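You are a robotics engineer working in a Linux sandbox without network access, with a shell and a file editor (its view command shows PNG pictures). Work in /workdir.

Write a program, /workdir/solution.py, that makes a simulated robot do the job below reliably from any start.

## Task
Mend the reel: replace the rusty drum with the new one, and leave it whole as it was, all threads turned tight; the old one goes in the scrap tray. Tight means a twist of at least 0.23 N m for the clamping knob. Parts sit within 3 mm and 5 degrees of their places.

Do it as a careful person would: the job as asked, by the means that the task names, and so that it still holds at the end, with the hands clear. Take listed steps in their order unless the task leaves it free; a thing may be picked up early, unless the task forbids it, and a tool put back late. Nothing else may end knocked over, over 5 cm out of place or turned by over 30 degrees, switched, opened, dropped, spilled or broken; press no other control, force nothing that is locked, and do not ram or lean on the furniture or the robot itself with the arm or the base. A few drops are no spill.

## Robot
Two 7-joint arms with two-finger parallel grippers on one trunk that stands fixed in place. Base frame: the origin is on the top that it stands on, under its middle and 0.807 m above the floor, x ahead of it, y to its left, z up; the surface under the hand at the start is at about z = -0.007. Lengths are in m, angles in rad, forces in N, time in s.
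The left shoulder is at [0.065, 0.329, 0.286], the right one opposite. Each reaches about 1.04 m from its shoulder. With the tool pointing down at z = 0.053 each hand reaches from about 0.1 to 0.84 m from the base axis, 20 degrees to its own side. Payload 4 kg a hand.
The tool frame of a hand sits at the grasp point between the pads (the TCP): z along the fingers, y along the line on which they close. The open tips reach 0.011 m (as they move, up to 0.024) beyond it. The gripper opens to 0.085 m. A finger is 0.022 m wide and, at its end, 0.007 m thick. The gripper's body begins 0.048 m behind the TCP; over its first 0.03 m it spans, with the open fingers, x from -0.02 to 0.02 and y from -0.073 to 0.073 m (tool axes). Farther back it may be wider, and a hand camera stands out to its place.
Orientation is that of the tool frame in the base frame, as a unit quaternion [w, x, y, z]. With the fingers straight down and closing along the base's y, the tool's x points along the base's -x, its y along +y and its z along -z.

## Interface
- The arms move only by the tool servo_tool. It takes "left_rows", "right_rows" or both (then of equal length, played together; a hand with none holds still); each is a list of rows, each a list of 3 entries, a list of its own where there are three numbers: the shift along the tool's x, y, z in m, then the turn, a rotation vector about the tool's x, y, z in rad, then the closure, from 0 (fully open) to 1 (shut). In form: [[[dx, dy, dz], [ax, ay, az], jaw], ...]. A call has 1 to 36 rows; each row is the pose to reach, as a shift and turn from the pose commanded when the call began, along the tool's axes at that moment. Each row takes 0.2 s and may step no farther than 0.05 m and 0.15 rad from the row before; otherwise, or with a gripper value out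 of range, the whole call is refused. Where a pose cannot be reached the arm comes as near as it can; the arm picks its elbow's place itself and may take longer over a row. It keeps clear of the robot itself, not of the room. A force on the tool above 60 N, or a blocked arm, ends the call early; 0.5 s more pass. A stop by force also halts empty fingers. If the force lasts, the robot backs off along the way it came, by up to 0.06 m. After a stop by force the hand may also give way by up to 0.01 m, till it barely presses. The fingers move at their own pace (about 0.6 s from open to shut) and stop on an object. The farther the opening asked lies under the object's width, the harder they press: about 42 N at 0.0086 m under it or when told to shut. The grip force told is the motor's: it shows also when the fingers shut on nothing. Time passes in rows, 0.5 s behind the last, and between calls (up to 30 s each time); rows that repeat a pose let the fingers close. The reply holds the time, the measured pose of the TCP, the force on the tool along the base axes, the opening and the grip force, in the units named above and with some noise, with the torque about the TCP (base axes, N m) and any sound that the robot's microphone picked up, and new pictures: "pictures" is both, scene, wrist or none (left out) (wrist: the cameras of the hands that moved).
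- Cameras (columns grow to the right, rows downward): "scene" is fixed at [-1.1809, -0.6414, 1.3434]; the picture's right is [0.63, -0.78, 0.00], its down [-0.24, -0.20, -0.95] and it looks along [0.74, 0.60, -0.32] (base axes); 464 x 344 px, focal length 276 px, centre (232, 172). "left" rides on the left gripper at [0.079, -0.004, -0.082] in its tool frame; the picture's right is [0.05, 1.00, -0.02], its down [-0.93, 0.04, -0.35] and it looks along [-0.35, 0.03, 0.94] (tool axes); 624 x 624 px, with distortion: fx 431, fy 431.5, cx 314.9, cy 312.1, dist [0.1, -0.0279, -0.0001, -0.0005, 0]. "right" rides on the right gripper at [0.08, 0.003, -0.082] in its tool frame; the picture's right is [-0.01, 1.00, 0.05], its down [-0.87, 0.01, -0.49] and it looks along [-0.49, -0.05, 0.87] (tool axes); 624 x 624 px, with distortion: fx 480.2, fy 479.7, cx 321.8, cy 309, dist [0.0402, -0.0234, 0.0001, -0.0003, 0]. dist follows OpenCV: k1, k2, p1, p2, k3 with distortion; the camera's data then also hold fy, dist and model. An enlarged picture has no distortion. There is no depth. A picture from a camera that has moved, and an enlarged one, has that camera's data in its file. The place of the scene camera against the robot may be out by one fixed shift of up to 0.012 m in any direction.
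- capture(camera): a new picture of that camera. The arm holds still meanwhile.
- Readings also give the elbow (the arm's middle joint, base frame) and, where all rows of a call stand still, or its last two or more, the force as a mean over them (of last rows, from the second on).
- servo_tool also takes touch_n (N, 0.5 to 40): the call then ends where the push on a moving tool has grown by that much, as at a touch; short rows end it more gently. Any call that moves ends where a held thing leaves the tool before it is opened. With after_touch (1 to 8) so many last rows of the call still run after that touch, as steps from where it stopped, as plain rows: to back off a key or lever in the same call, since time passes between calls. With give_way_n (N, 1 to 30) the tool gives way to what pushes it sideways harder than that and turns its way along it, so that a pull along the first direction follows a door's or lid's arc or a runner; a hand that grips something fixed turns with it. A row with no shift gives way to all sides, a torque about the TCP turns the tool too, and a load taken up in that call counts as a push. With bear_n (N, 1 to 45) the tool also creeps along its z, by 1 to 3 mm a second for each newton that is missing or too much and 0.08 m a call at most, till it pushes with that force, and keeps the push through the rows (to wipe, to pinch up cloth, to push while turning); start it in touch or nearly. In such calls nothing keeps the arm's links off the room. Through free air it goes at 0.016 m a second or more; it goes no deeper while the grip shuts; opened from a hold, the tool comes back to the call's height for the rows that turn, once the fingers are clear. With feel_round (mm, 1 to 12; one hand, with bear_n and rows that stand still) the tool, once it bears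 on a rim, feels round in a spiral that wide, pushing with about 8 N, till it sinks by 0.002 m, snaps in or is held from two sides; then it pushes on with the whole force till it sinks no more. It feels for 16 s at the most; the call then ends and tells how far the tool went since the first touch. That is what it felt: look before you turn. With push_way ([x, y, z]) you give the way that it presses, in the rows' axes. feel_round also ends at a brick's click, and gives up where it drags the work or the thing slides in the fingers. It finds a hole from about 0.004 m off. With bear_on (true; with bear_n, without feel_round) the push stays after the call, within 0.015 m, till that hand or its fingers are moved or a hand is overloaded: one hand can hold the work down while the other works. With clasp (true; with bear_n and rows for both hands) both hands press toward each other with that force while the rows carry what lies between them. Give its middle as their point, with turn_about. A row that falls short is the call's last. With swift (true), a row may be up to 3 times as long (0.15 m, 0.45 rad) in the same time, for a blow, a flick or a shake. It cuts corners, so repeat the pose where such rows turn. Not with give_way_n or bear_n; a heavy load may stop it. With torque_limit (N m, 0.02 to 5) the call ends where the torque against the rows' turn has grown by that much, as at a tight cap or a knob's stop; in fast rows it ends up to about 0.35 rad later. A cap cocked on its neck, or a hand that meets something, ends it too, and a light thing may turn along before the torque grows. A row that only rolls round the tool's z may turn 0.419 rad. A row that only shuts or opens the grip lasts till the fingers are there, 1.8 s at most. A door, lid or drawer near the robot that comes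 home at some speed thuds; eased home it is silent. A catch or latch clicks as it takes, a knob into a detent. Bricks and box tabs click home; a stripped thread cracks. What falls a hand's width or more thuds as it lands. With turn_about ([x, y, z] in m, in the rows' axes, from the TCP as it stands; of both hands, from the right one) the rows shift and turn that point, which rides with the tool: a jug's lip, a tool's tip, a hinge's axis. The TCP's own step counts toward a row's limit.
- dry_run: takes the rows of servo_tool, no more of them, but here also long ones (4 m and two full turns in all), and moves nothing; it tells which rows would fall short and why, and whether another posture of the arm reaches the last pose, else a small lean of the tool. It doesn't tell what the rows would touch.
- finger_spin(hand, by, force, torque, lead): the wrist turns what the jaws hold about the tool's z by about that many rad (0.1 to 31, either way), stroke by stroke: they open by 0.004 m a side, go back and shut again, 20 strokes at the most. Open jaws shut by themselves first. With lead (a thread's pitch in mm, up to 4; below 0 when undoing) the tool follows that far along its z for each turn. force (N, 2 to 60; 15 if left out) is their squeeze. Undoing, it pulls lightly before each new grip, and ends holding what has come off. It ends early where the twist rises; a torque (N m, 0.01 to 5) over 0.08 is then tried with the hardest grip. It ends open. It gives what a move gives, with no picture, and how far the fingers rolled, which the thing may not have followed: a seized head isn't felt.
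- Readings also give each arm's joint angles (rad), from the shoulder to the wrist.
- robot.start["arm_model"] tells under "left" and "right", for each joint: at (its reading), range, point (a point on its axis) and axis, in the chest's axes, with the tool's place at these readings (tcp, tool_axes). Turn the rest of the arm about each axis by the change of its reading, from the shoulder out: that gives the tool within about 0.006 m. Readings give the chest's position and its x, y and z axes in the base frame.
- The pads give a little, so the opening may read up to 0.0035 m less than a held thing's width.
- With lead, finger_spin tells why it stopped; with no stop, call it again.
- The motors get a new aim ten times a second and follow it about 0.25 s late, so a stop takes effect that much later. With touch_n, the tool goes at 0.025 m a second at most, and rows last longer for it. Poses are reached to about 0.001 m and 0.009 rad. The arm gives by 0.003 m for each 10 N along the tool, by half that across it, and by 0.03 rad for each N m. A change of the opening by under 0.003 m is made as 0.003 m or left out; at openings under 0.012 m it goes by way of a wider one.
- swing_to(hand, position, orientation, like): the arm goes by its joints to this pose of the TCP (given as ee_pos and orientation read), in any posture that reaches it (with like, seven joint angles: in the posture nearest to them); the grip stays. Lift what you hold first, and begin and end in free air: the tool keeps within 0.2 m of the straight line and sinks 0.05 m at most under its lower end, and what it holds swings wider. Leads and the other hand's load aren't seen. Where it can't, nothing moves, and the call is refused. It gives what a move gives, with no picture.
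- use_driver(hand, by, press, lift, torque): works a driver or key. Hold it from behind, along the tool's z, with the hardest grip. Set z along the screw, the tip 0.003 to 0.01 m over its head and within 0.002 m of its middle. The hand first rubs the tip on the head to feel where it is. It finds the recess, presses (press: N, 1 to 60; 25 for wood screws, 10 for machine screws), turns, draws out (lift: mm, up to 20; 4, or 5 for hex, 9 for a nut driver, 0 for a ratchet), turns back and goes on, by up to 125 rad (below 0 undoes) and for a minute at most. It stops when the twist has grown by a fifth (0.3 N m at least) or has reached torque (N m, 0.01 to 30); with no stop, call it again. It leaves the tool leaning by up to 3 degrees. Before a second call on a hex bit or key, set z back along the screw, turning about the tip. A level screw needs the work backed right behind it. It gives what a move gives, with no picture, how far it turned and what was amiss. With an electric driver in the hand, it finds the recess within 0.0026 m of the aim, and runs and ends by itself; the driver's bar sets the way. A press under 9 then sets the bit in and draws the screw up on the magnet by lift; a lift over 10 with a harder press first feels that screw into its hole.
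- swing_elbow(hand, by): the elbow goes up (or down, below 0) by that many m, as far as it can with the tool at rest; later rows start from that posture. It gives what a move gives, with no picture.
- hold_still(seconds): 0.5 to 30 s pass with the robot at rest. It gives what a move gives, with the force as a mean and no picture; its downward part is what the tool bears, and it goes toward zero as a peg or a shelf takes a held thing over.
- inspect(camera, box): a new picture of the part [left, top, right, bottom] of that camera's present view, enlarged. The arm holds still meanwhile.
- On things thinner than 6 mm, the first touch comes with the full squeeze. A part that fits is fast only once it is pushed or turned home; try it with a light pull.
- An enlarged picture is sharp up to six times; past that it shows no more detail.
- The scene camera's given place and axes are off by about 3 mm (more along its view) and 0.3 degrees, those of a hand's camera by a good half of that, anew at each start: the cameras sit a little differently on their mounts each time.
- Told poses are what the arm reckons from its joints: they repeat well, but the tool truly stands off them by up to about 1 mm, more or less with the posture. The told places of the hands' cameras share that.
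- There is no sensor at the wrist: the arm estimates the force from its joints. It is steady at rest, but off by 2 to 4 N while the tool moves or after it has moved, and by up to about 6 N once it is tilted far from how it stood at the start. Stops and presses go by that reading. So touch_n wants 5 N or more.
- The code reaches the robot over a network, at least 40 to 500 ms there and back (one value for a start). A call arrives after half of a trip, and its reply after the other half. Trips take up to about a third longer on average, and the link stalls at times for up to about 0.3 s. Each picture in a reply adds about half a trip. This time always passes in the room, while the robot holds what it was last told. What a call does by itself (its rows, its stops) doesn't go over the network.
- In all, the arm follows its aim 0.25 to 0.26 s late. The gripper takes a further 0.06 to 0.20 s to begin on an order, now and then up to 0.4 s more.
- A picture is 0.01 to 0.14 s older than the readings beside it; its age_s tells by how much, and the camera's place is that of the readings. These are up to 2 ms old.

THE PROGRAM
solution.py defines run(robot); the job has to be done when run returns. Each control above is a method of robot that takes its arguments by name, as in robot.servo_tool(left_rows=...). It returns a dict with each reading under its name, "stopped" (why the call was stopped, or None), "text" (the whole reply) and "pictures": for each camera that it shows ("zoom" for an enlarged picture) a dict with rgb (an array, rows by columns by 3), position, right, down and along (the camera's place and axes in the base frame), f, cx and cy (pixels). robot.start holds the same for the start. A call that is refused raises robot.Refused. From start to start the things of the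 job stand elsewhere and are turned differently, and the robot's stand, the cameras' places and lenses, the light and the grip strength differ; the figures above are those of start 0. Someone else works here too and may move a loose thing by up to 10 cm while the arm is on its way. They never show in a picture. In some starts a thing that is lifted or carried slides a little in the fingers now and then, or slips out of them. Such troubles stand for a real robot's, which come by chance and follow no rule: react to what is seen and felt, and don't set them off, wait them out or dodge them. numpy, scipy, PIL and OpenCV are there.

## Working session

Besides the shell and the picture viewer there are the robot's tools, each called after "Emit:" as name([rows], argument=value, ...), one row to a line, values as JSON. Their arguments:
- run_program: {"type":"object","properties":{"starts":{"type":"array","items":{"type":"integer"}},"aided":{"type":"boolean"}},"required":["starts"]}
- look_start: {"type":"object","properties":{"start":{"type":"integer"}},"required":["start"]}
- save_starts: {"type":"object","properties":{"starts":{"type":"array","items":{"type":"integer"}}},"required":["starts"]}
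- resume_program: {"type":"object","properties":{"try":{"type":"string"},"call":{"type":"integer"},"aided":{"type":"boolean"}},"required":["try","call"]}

Start 0 reads:
t: 0.0
left_ee_pos: [0.3791, 0.3892, 0.3484]
left_orientation: [0.0, -0.001, 1.0, 0.001]
left_force: [0.0, 0.0, 0.0]
left_ft_torque: [0.0, -0.01, -0.01]
left_width: 0.0853
left_finger_force: 0.0
left_joint angles: [1.693, -0.494, 1.318, 1.721, 0.478, 1.559, 2.723]
left_elbow: [0.0939, 0.5211, 0.6589]
right_ee_pos: [0.3767, -0.004, 0.2443]
right_orientation: [0.0, 0.001, 1.0, 0.0]
right_force: [0.0, 0.0, 0.0]
right_ft_torque: [0.0, 0.0, 0.0]
right_width: 0.0853
right_finger_force: 0.0
right_joint angles: [0.787, 0.4, -0.016, 1.56, 0.007, 1.18, 2.337]
right_elbow: [0.1791, -0.218, 0.6729]
chest position: [0.0001, -0.0, 0.2857]
chest axes: [[1.0, -0.0004, 0.0], [0.0004, 1.0, 0.0], [0.0, 0.0, 1.0]]
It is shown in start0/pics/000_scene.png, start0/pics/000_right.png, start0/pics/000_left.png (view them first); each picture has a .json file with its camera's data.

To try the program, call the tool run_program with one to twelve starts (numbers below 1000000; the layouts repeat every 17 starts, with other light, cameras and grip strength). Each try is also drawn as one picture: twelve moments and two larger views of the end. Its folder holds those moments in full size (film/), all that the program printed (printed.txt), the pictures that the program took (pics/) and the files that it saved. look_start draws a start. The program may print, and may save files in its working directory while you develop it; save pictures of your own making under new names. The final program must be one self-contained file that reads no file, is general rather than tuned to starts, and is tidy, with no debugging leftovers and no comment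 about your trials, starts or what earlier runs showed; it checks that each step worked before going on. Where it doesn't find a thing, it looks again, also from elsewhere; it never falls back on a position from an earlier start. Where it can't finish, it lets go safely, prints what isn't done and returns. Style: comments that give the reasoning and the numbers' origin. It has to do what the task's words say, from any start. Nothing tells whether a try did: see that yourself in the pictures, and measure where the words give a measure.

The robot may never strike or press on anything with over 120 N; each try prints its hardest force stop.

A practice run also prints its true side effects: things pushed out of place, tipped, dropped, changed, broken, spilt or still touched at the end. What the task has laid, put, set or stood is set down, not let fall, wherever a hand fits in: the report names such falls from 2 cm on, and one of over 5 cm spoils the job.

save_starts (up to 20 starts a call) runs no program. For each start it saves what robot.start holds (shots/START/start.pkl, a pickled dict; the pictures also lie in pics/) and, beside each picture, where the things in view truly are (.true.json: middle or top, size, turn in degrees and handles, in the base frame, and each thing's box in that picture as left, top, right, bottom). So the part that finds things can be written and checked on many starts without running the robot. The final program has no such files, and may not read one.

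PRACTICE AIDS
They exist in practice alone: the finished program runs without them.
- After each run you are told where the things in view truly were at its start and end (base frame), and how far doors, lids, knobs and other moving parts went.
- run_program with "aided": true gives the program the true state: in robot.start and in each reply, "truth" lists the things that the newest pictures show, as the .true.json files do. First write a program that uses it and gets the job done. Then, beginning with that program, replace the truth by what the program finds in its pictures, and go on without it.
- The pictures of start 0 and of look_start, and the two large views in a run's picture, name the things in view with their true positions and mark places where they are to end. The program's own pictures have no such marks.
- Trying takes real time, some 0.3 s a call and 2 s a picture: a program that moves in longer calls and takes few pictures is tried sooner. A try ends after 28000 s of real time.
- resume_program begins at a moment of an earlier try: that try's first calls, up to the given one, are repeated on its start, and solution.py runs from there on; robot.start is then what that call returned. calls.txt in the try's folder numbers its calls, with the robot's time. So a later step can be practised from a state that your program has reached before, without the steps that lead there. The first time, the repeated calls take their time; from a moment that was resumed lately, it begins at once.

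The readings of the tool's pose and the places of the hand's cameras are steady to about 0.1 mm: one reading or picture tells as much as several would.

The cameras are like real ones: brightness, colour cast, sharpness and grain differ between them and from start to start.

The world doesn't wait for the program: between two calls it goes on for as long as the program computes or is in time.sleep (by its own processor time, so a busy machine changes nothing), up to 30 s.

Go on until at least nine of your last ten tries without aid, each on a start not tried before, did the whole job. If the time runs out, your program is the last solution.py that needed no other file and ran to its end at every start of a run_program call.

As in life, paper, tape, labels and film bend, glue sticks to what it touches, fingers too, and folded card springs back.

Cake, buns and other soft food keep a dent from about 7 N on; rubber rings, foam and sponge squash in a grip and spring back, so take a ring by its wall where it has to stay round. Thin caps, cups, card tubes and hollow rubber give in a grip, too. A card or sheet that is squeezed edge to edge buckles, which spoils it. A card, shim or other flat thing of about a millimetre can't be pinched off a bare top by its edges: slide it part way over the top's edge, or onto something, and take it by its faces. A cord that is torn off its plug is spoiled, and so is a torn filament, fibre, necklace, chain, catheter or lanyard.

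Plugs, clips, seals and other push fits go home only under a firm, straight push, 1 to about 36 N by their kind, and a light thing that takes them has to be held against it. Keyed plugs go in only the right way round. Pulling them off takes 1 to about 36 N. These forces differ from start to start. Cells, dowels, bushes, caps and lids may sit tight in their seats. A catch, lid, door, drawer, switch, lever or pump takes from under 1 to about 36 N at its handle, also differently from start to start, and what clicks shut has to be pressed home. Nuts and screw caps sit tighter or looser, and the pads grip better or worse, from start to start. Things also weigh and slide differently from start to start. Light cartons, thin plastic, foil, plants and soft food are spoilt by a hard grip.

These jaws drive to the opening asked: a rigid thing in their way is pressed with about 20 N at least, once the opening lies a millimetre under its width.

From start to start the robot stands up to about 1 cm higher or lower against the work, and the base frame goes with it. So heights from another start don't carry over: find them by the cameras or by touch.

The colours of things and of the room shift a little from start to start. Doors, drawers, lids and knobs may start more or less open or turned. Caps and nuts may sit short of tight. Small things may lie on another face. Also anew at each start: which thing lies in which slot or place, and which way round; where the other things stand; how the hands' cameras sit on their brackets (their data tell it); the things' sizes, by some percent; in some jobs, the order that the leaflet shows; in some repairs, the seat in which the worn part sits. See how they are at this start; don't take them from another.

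```bash
cd /workdir && ls -laR . | head -50 && cat start0/pics/*.json; nproc; python3 -c "import cv2, numpy, scipy; print(cv2.__version__, numpy.__version__, scipy.__version__)"
```

```text
.:
total 16
drwxr-xr-x  4 agent agent 4096 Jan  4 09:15 .
drwxr-xr-x 22 root  root  4096 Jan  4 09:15 ..
drwxr-xr-x  2 agent agent 4096 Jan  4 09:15 pics
drwxr-xr-x  3 agent agent 4096 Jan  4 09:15 start0

./pics:
total 8
drwxr-xr-x 2 agent agent 4096 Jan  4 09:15 .
drwxr-xr-x 4 agent agent 4096 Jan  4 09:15 ..

./start0:
total 12
drwxr-xr-x 3 agent agent 4096 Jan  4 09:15 .
drwxr-xr-x 4 agent agent 4096 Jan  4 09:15 ..
drwxr-xr-x 2 agent agent 4096 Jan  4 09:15 pics

./start0/pics:
total 1332
drwxr-xr-x 2 agent agent   4096 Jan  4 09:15 .
drwxr-xr-x 3 agent agent   4096 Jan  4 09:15 ..
-rw-r--r-- 1 agent agent    275 Jan  1  1970 000_left.json
-rw-r--r-- 1 agent agent 565071 Jan  1  1970 000_left.png
-rw-r--r-- 1 agent agent    278 Jan  1  1970 000_right.json
-rw-r--r-- 1 agent agent 525418 Jan  1  1970 000_right.png
-rw-r--r-- 1 agent agent    198 Jan  1  1970 000_scene.json
-rw-r--r-- 1 agent agent 246613 Jan  1  1970 000_scene.png
{"position": [0.2994, 0.3848, 0.4281], "right": [-0.0477, 0.9986, 0.0208], "down": [0.9349, 0.0372, 0.3529], "along": [0.3516, 0.0363, -0.9355], "f": 431.0, "cx": 314.9, "cy": 312.1, "fy": 431.5, "dist": [0.1, -0.0279, -0.0001, -0.0005, 0], "model": "radial", "age_s": 0.045}{"position": [0.2968, -0.0003, 0.326], "right": [0.0145, 0.9988, -0.0464], "down": [0.8693, 0.0103, 0.4942], "along": [0.4941, -0.0475, -0.8681], "f": 480.2, "cx": 321.8, "cy": 309.0, "fy": 479.7, "dist": [0.0402, -0.0234, 0.0001, -0.0003, 0], "model": "radial", "age_s": 0.022}{"position": [-1.1809, -0.6414, 1.3434], "right": [0.6301, -0.7765, 0.0], "down": [-0.2448, -0.1986, -0.949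], "along": [0.7369, 0.598, -0.3152], "f": 275.7, "cx": 232.0, "cy": 172.0, "age_s": 0.096}2
4.12.0 2.3.5 1.16.1
```

View /workdir/start0/pics/000_scene.png

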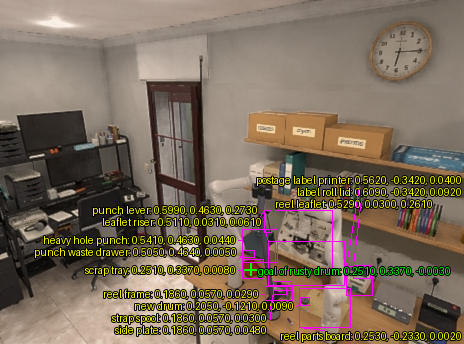

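View /workdir/start0/pics/000_right.png

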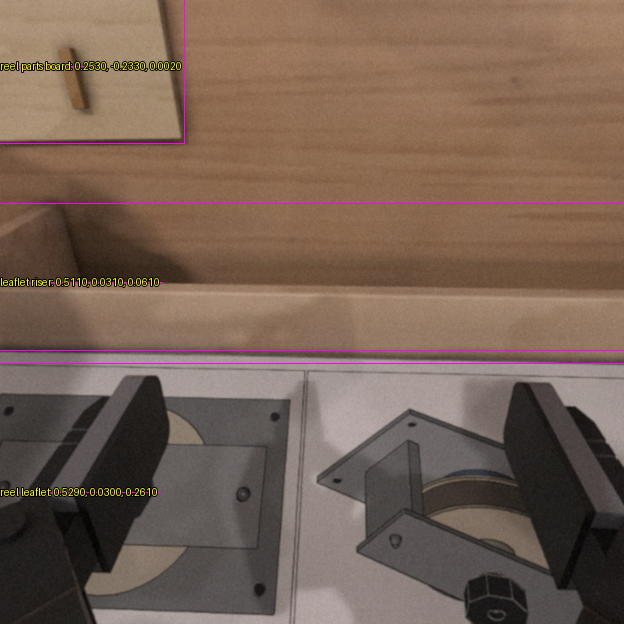

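View /workdir/start0/pics/000_left.png

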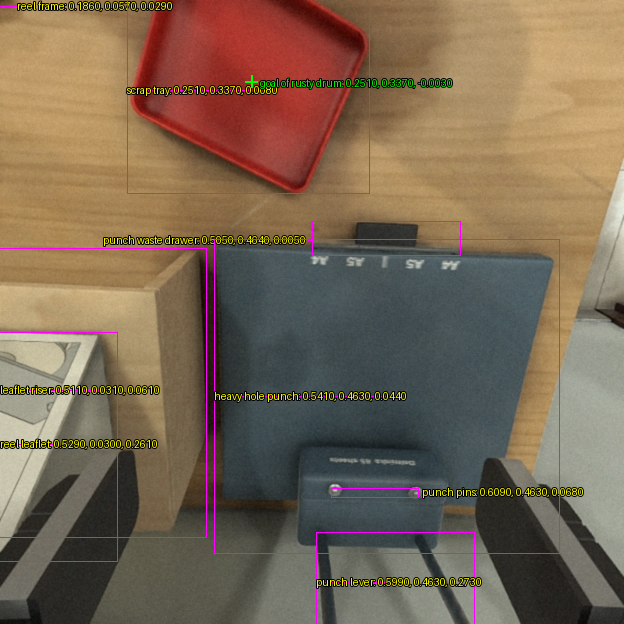

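Emit:
save_starts(starts=[0,1,2,3,4,5,6,7,8,9,10,11,12,13,14,15,16])

```text
shots/0: start.pkl, pics/000_scene.true.json, pics/000_right.true.json, pics/000_left.true.json
shots/1: start.pkl, pics/000_scene.true.json, pics/000_right.true.json, pics/000_left.true.json
shots/2: start.pkl, pics/000_scene.true.json, pics/000_right.true.json, pics/000_left.true.json
shots/3: start.pkl, pics/000_scene.true.json, pics/000_right.true.json, pics/000_left.true.json
shots/4: start.pkl, pics/000_scene.true.json, pics/000_right.true.json, pics/000_left.true.json
shots/5: start.pkl, pics/000_scene.true.json, pics/000_right.true.json, pics/000_left.true.json
shots/6: start.pkl, pics/000_scene.true.json, pics/000_right.true.json, pics/000_left.true.json
shots/7: start.pkl, pics/000_scene.true.json, pics/000_right.true.json, pics/000_left.true.json
shots/8: start.pkl, pics/000_scene.true.json, pics/000_right.true.json, pics/000_left.true.json
shots/9: start.pkl, pics/000_scene.true.json, pics/000_right.true.json, pics/000_left.true.json
shots/10: start.pkl, pics/000_scene.true.json, pics/000_right.true.json, pics/000_left.true.json
shots/11: start.pkl, pics/000_scene.true.json, pics/000_right.true.json, pics/000_left.true.json
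shots/12: start.pkl, pics/000_scene.true.json, pics/000_right.true.json, pics/000_left.true.json
shots/13: start.pkl, pics/000_scene.true.json, pics/000_right.true.json, pics/000_left.true.json
shots/14: start.pkl, pics/000_scene.true.json, pics/000_right.true.json, pics/000_left.true.json
shots/15: start.pkl, pics/000_scene.true.json, pics/000_right.true.json, pics/000_left.true.json
shots/16: start.pkl, pics/000_scene.true.json, pics/000_right.true.json, pics/000_left.true.json
```

```bash
cd /workdir && ls -R shots/0; cat shots/0/pics/*.true.json; python3 -c "
import pickle
d=pickle.load(open('shots/0/start.pkl','rb'))
for k,v in d.items():
    if k=='pictures':
        for c,p in v.items(): print(c,{a:(b if a!='rgb' else b.shape) for a,b in p.items()})
    else: print(k,repr(v))
"
```

```text
shots/0:
pics
start.pkl

shots/0/pics:
000_left.json
000_left.png
000_left.true.json
000_right.json
000_right.png
000_right.true.json
000_scene.json
000_scene.png
000_scene.true.json
{"time_s": 0.0, "things": [{"name": "reel frame", "centre": [0.186, 0.057, 0.029], "size": [0.167, 0.102, 0.071], "yaw": -72.0, "tilt": 0, "foot_top_z": [-0.007, 0.065], "box": [-11, -14, 13, 6]}, {"name": "new drum", "centre": [0.205, -0.121, 0.009], "size": [0.053, 0.053, 0.016], "yaw": 140.0, "tilt": 0, "foot_top_z": [0.001, 0.017]}, {"name": "strap spool", "centre": [0.186, 0.057, 0.03], "size": [0.092, 0.092, 0.033], "yaw": -72.0, "tilt": 0, "foot_top_z": [0.013, 0.046]}, {"name": "side plate", "centre": [0.186, 0.057, 0.048], "size": [0.146, 0.049, 0.003], "yaw": -72.0, "tilt": 0, "foot_top_z": [0.047, 0.05]}, {"name": "reel scrap", "top": [0.251, 0.337, -0.003], "size": [0.153, 0.128], "yaw": -113.0}, {"name": "reel leaflet", "centre": [0.529, 0.03, 0.261], "size": [0.42, 0.193, 0.265], "yaw":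 -90.0, "tilt": 0, "foot_top_z": [0.128, 0.394], "box": [-7, 332, 117, 561]}, {"name": "leaflet riser", "centre": [0.511, 0.031, 0.061], "size": [0.5, 0.22, 0.135], "yaw": -90.0, "tilt": 0, "foot_top_z": [-0.007, 0.128], "box": [-6, 248, 206, 537]}, {"name": "punch lever", "centre": [0.599, 0.463, 0.273], "handles": [[0.583, 0.463, 0.316]], "moves": "turns", "axis": [-0.01, -1.0, 0.0], "pivot": [0.663, 0.463, 0.097], "now": -0.0, "shut_open": [0.0, 60.0], "box": [316, 532, 474, 631]}, {"name": "reel parts board", "centre": [0.253, -0.233, 0.002], "size": [0.246, 0.207, 0.018], "yaw": -89.0, "tilt": 0, "foot_top_z": [-0.007, 0.011]}, {"name": "punch pins", "centre": [0.609, 0.463, 0.068], "moves": "slides", "axis": [0.0, 0.0, -1.0], "now": -0.0, "shut_open": [0.0, 0.015], "box": [331, 488, 418, 497]}, {"name": "punch waste drawer", "centre": [0.505, 0.464, 0.005], "handles": [[0.373, 0.464, 0.016]], "moves": "slides", "axis": [-1.0, 0.01, 0.0], "now": 0.0, "shut_open": [0.0, 0.117], "box": [312, 221, 460, 255]}, {"name": "scrap tray", "centre": [0.251, 0.337, 0.008], "size": [0.159, 0.134, 0.029], "yaw": -113.0, "tilt": 0, "foot_top_z": [-0.007, 0.022], "box": [127, -8, 369, 193]}, {"name": "heavy hole punch", "centre": [0.541, 0.463, 0.044], "size": [0.321, 0.301, 0.101], "yaw": -90.0, "tilt": 0, "foot_top_z": [-0.007, 0.094], "box": [214, 239, 559, 553]}, {"name": "label roll lid", "centre": [0.609, -0.342, 0.092], "handles": [[0.562, -0.342, 0.1]], "moves": "turns", "axis": [0.01, 1.0, 0.0], "pivot": [0.658, -0.342, 0.096], "now": -0.0, "shut_open": [0.0, 100.0]}, {"name": "postage label printer", "centre": [0.562, -0.342, 0.04], "size": [0.122, 0.207, 0.094], "yaw": -90.0, "tilt": 0, "foot_top_z": [-0.007, 0.087]}]}{"time_s": 0.0, "things": [{"name": "reel frame", "centre":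 [0.186, 0.057, 0.029], "size": [0.167, 0.102, 0.071], "yaw": -72.0, "tilt": 0, "foot_top_z": [-0.007, 0.065]}, {"name": "new drum", "centre": [0.205, -0.121, 0.009], "size": [0.053, 0.053, 0.016], "yaw": 140.0, "tilt": 0, "foot_top_z": [0.001, 0.017]}, {"name": "strap spool", "centre": [0.186, 0.057, 0.03], "size": [0.092, 0.092, 0.033], "yaw": -72.0, "tilt": 0, "foot_top_z": [0.013, 0.046]}, {"name": "side plate", "centre": [0.186, 0.057, 0.048], "size": [0.146, 0.049, 0.003], "yaw": -72.0, "tilt": 0, "foot_top_z": [0.047, 0.05]}, {"name": "reel scrap", "top": [0.251, 0.337, -0.003], "size": [0.153, 0.128], "yaw": -113.0}, {"name": "reel leaflet", "centre": [0.529, 0.03, 0.261], "size": [0.42, 0.193, 0.265], "yaw": -90.0, "tilt": 0, "foot_top_z": [0.128, 0.394], "box": [-3, 350, 646, 633]}, {"name": "leaflet riser", "centre": [0.511, 0.031, 0.061], "size": [0.5, 0.22, 0.135], "yaw": -90.0, "tilt": 0, "foot_top_z": [-0.007, 0.128], "box": [-2, 203, 645, 363]}, {"name": "punch lever", "centre": [0.599, 0.463, 0.273], "handles": [[0.583, 0.463, 0.316]], "moves": "turns", "axis": [-0.01, -1.0, 0.0], "pivot": [0.663, 0.463, 0.097], "now": -0.0, "shut_open": [0.0, 60.0]}, {"name": "reel parts board", "centre": [0.253, -0.233, 0.002], "size": [0.246, 0.207, 0.018], "yaw": -89.0, "tilt": 0, "foot_top_z": [-0.007, 0.011], "box": [-3, -15, 184, 143]}, {"name": "punch pins", "centre": [0.609, 0.463, 0.068], "moves": "slides", "axis": [0.0, 0.0, -1.0], "now": -0.0, "shut_open": [0.0, 0.015]}, {"name": "punch waste drawer", "centre": [0.505, 0.464, 0.005], "handles": [[0.373, 0.464, 0.016]], "moves": "slides", "axis": [-1.0, 0.01, 0.0], "now": 0.0, "shut_open": [0.0, 0.117]}, {"name": "scrap tray", "centre": [0.251, 0.337, 0.008], "size": [0.159, 0.134, 0.029], "yaw": -113.0, "tilt":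 0, "foot_top_z": [-0.007, 0.022]}, {"name": "heavy hole punch", "centre": [0.541, 0.463, 0.044], "size": [0.321, 0.301, 0.101], "yaw": -90.0, "tilt": 0, "foot_top_z": [-0.007, 0.094]}, {"name": "label roll lid", "centre": [0.609, -0.342, 0.092], "handles": [[0.562, -0.342, 0.1]], "moves": "turns", "axis": [0.01, 1.0, 0.0], "pivot": [0.658, -0.342, 0.096], "now": -0.0, "shut_open": [0.0, 100.0]}, {"name": "postage label printer", "centre": [0.562, -0.342, 0.04], "size": [0.122, 0.207, 0.094], "yaw": -90.0, "tilt": 0, "foot_top_z": [-0.007, 0.087]}]}{"time_s": 0.0, "things": [{"name": "reel frame", "centre": [0.186, 0.057, 0.029], "size": [0.167, 0.102, 0.071], "yaw": -72.0, "tilt": 0, "foot_top_z": [-0.007, 0.065], "box": [265, 286, 292, 300]}, {"name": "new drum", "centre": [0.205, -0.121, 0.009], "size": [0.053, 0.053, 0.016], "yaw": 140.0, "tilt": 0, "foot_top_z": [0.001, 0.017], "box": [300, 297, 309, 305]}, {"name": "strap spool", "centre": [0.186, 0.057, 0.03], "size": [0.092, 0.092, 0.033], "yaw": -72.0, "tilt": 0, "foot_top_z": [0.013, 0.046], "box": [273, 286, 286, 294]}, {"name": "side plate", "centre": [0.186, 0.057, 0.048], "size": [0.146, 0.049, 0.003], "yaw": -72.0, "tilt": 0, "foot_top_z": [0.047, 0.05], "box": [273, 281, 291, 290]}, {"name": "reel scrap", "top": [0.251, 0.337, -0.003], "size": [0.153, 0.128], "yaw": -113.0}, {"name": "reel leaflet", "centre": [0.529, 0.03, 0.261], "size": [0.42, 0.193, 0.265], "yaw": -90.0, "tilt": 0, "foot_top_z": [0.128, 0.394], "box": [275, 210, 332, 270]}, {"name": "leaflet riser", "centre": [0.511, 0.031, 0.061], "size": [0.5, 0.22, 0.135], "yaw": -90.0, "tilt": 0, "foot_top_z": [-0.007, 0.128], "box": [268, 241, 344, 285]}, {"name": "punch lever", "centre": [0.599, 0.463, 0.273], "handles": [[0.583, 0.463, 0.316]],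 "moves": "turns", "axis": [-0.01, -1.0, 0.0], "pivot": [0.663, 0.463, 0.097], "now": -0.0, "shut_open": [0.0, 60.0], "box": [264, 210, 271, 232]}, {"name": "reel parts board", "centre": [0.253, -0.233, 0.002], "size": [0.246, 0.207, 0.018], "yaw": -89.0, "tilt": 0, "foot_top_z": [-0.007, 0.011], "box": [299, 288, 350, 327]}, {"name": "punch pins", "centre": [0.609, 0.463, 0.068], "moves": "slides", "axis": [0.0, 0.0, -1.0], "now": -0.0, "shut_open": [0.0, 0.015]}, {"name": "punch waste drawer", "centre": [0.505, 0.464, 0.005], "handles": [[0.373, 0.464, 0.016]], "moves": "slides", "axis": [-1.0, 0.01, 0.0], "now": 0.0, "shut_open": [0.0, 0.117], "box": [243, 250, 254, 257]}, {"name": "scrap tray", "centre": [0.251, 0.337, 0.008], "size": [0.159, 0.134, 0.029], "yaw": -113.0, "tilt": 0, "foot_top_z": [-0.007, 0.022], "box": [242, 259, 263, 278]}, {"name": "heavy hole punch", "centre": [0.541, 0.463, 0.044], "size": [0.321, 0.301, 0.101], "yaw": -90.0, "tilt": 0, "foot_top_z": [-0.007, 0.094], "box": [242, 229, 277, 262]}, {"name": "label roll lid", "centre": [0.609, -0.342, 0.092], "handles": [[0.562, -0.342, 0.1]], "moves": "turns", "axis": [0.01, 1.0, 0.0], "pivot": [0.658, -0.342, 0.096], "now": -0.0, "shut_open": [0.0, 100.0], "box": [353, 265, 370, 278]}, {"name": "postage label printer", "centre": [0.562, -0.342, 0.04], "size": [0.122, 0.207, 0.094], "yaw": -90.0, "tilt": 0, "foot_top_z": [-0.007, 0.087], "box": [346, 266, 372, 295]}]}stopped None
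text 't: 0.0\nleft_ee_pos: [0.3791, 0.3892, 0.3484]\nleft_orientation: [0.0, -0.001, 1.0, 0.001]\nleft_force: [0.0, 0.0, 0.0]\nleft_ft_torque: [0.0, -0.01, -0.01]\nleft_width: 0.0853\nleft_finger_force: 0.0\nleft_joint angles: [1.693, -0.494, 1.318, 1.721, 0.478, 1.559, 2.723]\nleft_elbow: [0.0939, 0.5211, 0.6589]\nright_ee_pos: [0.3767, -0.004, 0.2443]\nright_orientation: [0.0, 0.001, 1.0, 0.0]\nright_force: [0.0, 0.0, 0.0]\nright_ft_torque: [0.0, 0.0, 0.0]\nright_width: 0.0853\nright_finger_force: 0.0\nright_joint angles: [0.787, 0.4, -0.016, 1.56, 0.007, 1.18, 2.337]\nright_elbow: [0.1791, -0.218, 0.6729]\nchest position: [0.0001, -0.0, 0.2857]\nchest axes: [[1.0, -0.0004, 0.0], [0.0004, 1.0, 0.0], [0.0, 0.0, 1.0]]'
t 0.0
left_ee_pos [0.3791, 0.3892, 0.3484]
left_orientation [0.0, -0.001, 1.0, 0.001]
left_force [0.0, 0.0, 0.0]
left_ft_torque [0.0, -0.01, -0.01]
left_width 0.0853
left_finger_force 0.0
left_joint angles [1.693, -0.494, 1.318, 1.721, 0.478, 1.559, 2.723]
left_elbow [0.0939, 0.5211, 0.6589]
right_ee_pos [0.3767, -0.004, 0.2443]
right_orientation [0.0, 0.001, 1.0, 0.0]
right_force [0.0, 0.0, 0.0]
right_ft_torque [0.0, 0.0, 0.0]
right_width 0.0853
right_finger_force 0.0
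right_joint angles [0.787, 0.4, -0.016, 1.56, 0.007, 1.18, 2.337]
right_elbow [0.1791, -0.218, 0.6729]
chest position [0.0001, -0.0, 0.2857]
chest axes [[1.0, -0.0004, 0.0], [0.0004, 1.0, 0.0], [0.0, 0.0, 1.0]]
scene {'position': array([-1.1809, -0.6414,  1.3434]), 'right': array([ 0.6301, -0.7765,  0.    ]), 'down': array([-0.2448, -0.1986, -0.949 ]), 'along': array([ 0.7369,  0.598 , -0.3152]), 'f': 275.7, 'cx': 232.0, 'cy': 172.0, 'age_s': 0.096, 'rgb': (344, 464, 3)}
right {'position': array([ 2.968e-01, -3.000e-04,  3.260e-01]), 'right': array([ 0.0145,  0.9988, -0.0464]), 'down': array([0.8693, 0.0103, 0.4942]), 'along': array([ 0.4941, -0.0475, -0.8681]), 'f': 480.2, 'cx': 321.8, 'cy': 309.0, 'fy': 479.7, 'dist': array([ 0.0402, -0.0234,  0.0001, -0.0003,  0.    ]), 'model': 'radial', 'age_s': 0.022, 'rgb': (624, 624, 3)}
left {'position': array([0.2994, 0.3848, 0.4281]), 'right': array([-0.0477,  0.9986,  0.0208]), 'down': array([0.9349, 0.0372, 0.3529]), 'along': array([ 0.3516,  0.0363, -0.9355]), 'f': 431.0, 'cx': 314.9, 'cy': 312.1, 'fy': 431.5, 'dist': array([ 0.1   , -0.0279, -0.0001, -0.0005,  0.    ]), 'model': 'radial', 'age_s': 0.045, 'rgb': (624, 624, 3)}
arm_model {'left': {'at': [1.69367, -0.49428, 1.3172, 1.72002, 0.47787, 1.55858, 2.72306], 'range': [[-3.05433, 3.05433], [-2.19911, 2.19911], [-3.05433, 3.05433], [0.03491, 2.53073], [-3.05433, 3.05433], [-2.04204, 2.04204], [-3.05433, 3.05433]], 'point': [[0.06, 0.33, -0.1283], [0.0653, 0.3293, 0.0], [0.0839, 0.4276, 0.1852], [0.0939, 0.5215, 0.3734], [0.2823, 0.432, 0.3735], [0.3791, 0.3891, 0.3721], [0.3789, 0.3891, 0.2047]], 'axis': [[0.0, 0.0, -1.0], [0.9925, -0.1225, 0.0], [0.0581, 0.4708, 0.8803], [0.3534, 0.815, -0.4592], [0.9146, -0.4041, -0.0133], [0.4041, 0.9147, 0.0007], [-0.0007, 0.0011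, -1.0]], 'slides': [False, False, False, False, False, False, False], 'tcp': [0.3788, 0.3892, 0.0626], 'tool_axes': [[-1.0, -0.0025, 0.0007], [-0.0025, 1.0, 0.0011], [-0.0007, 0.0011, -1.0]]}, 'right': {'at': [0.78662, 0.4002, -0.01553, 1.56102, 0.00646, 1.18054, 2.33682], 'range': [[-3.05433, 3.05433], [-2.19911, 2.19911], [-3.05433, 3.05433], [0.03491, 2.53073], [-3.05433, 3.05433], [-2.04204, 2.04204], [-3.05433, 3.05433]], 'point': [[0.06, -0.33, -0.1283], [0.0638, -0.3338, 0.0], [0.1262, -0.2803, 0.1938], [0.1795, -0.2178, 0.3876], [0.3088, -0.0746, 0.3083], [0.3767, -0.004, 0.268], [0.3765, -0.0039, 0.1006]], 'axis': [[0.0, 0.0, 1.0], [-0.7079, 0.7063, 0.0], [-0.2752, -0.2758, -0.921], [-0.718, 0.696, 0.0061], [-0.642, -0.6656, 0.3805], [-0.7197, 0.6943, 0.0001], [0.0002, 0.0, 1.0]], 'slides': [False, False, False, False, False, False, False], 'tcp': [0.3765, -0.0039, -0.0415], 'tool_axes': [[-1.0, 0.0014, 0.0002], [0.0014, 1.0, 0.0], [-0.0002, 0.0, -1.0]]}}
```

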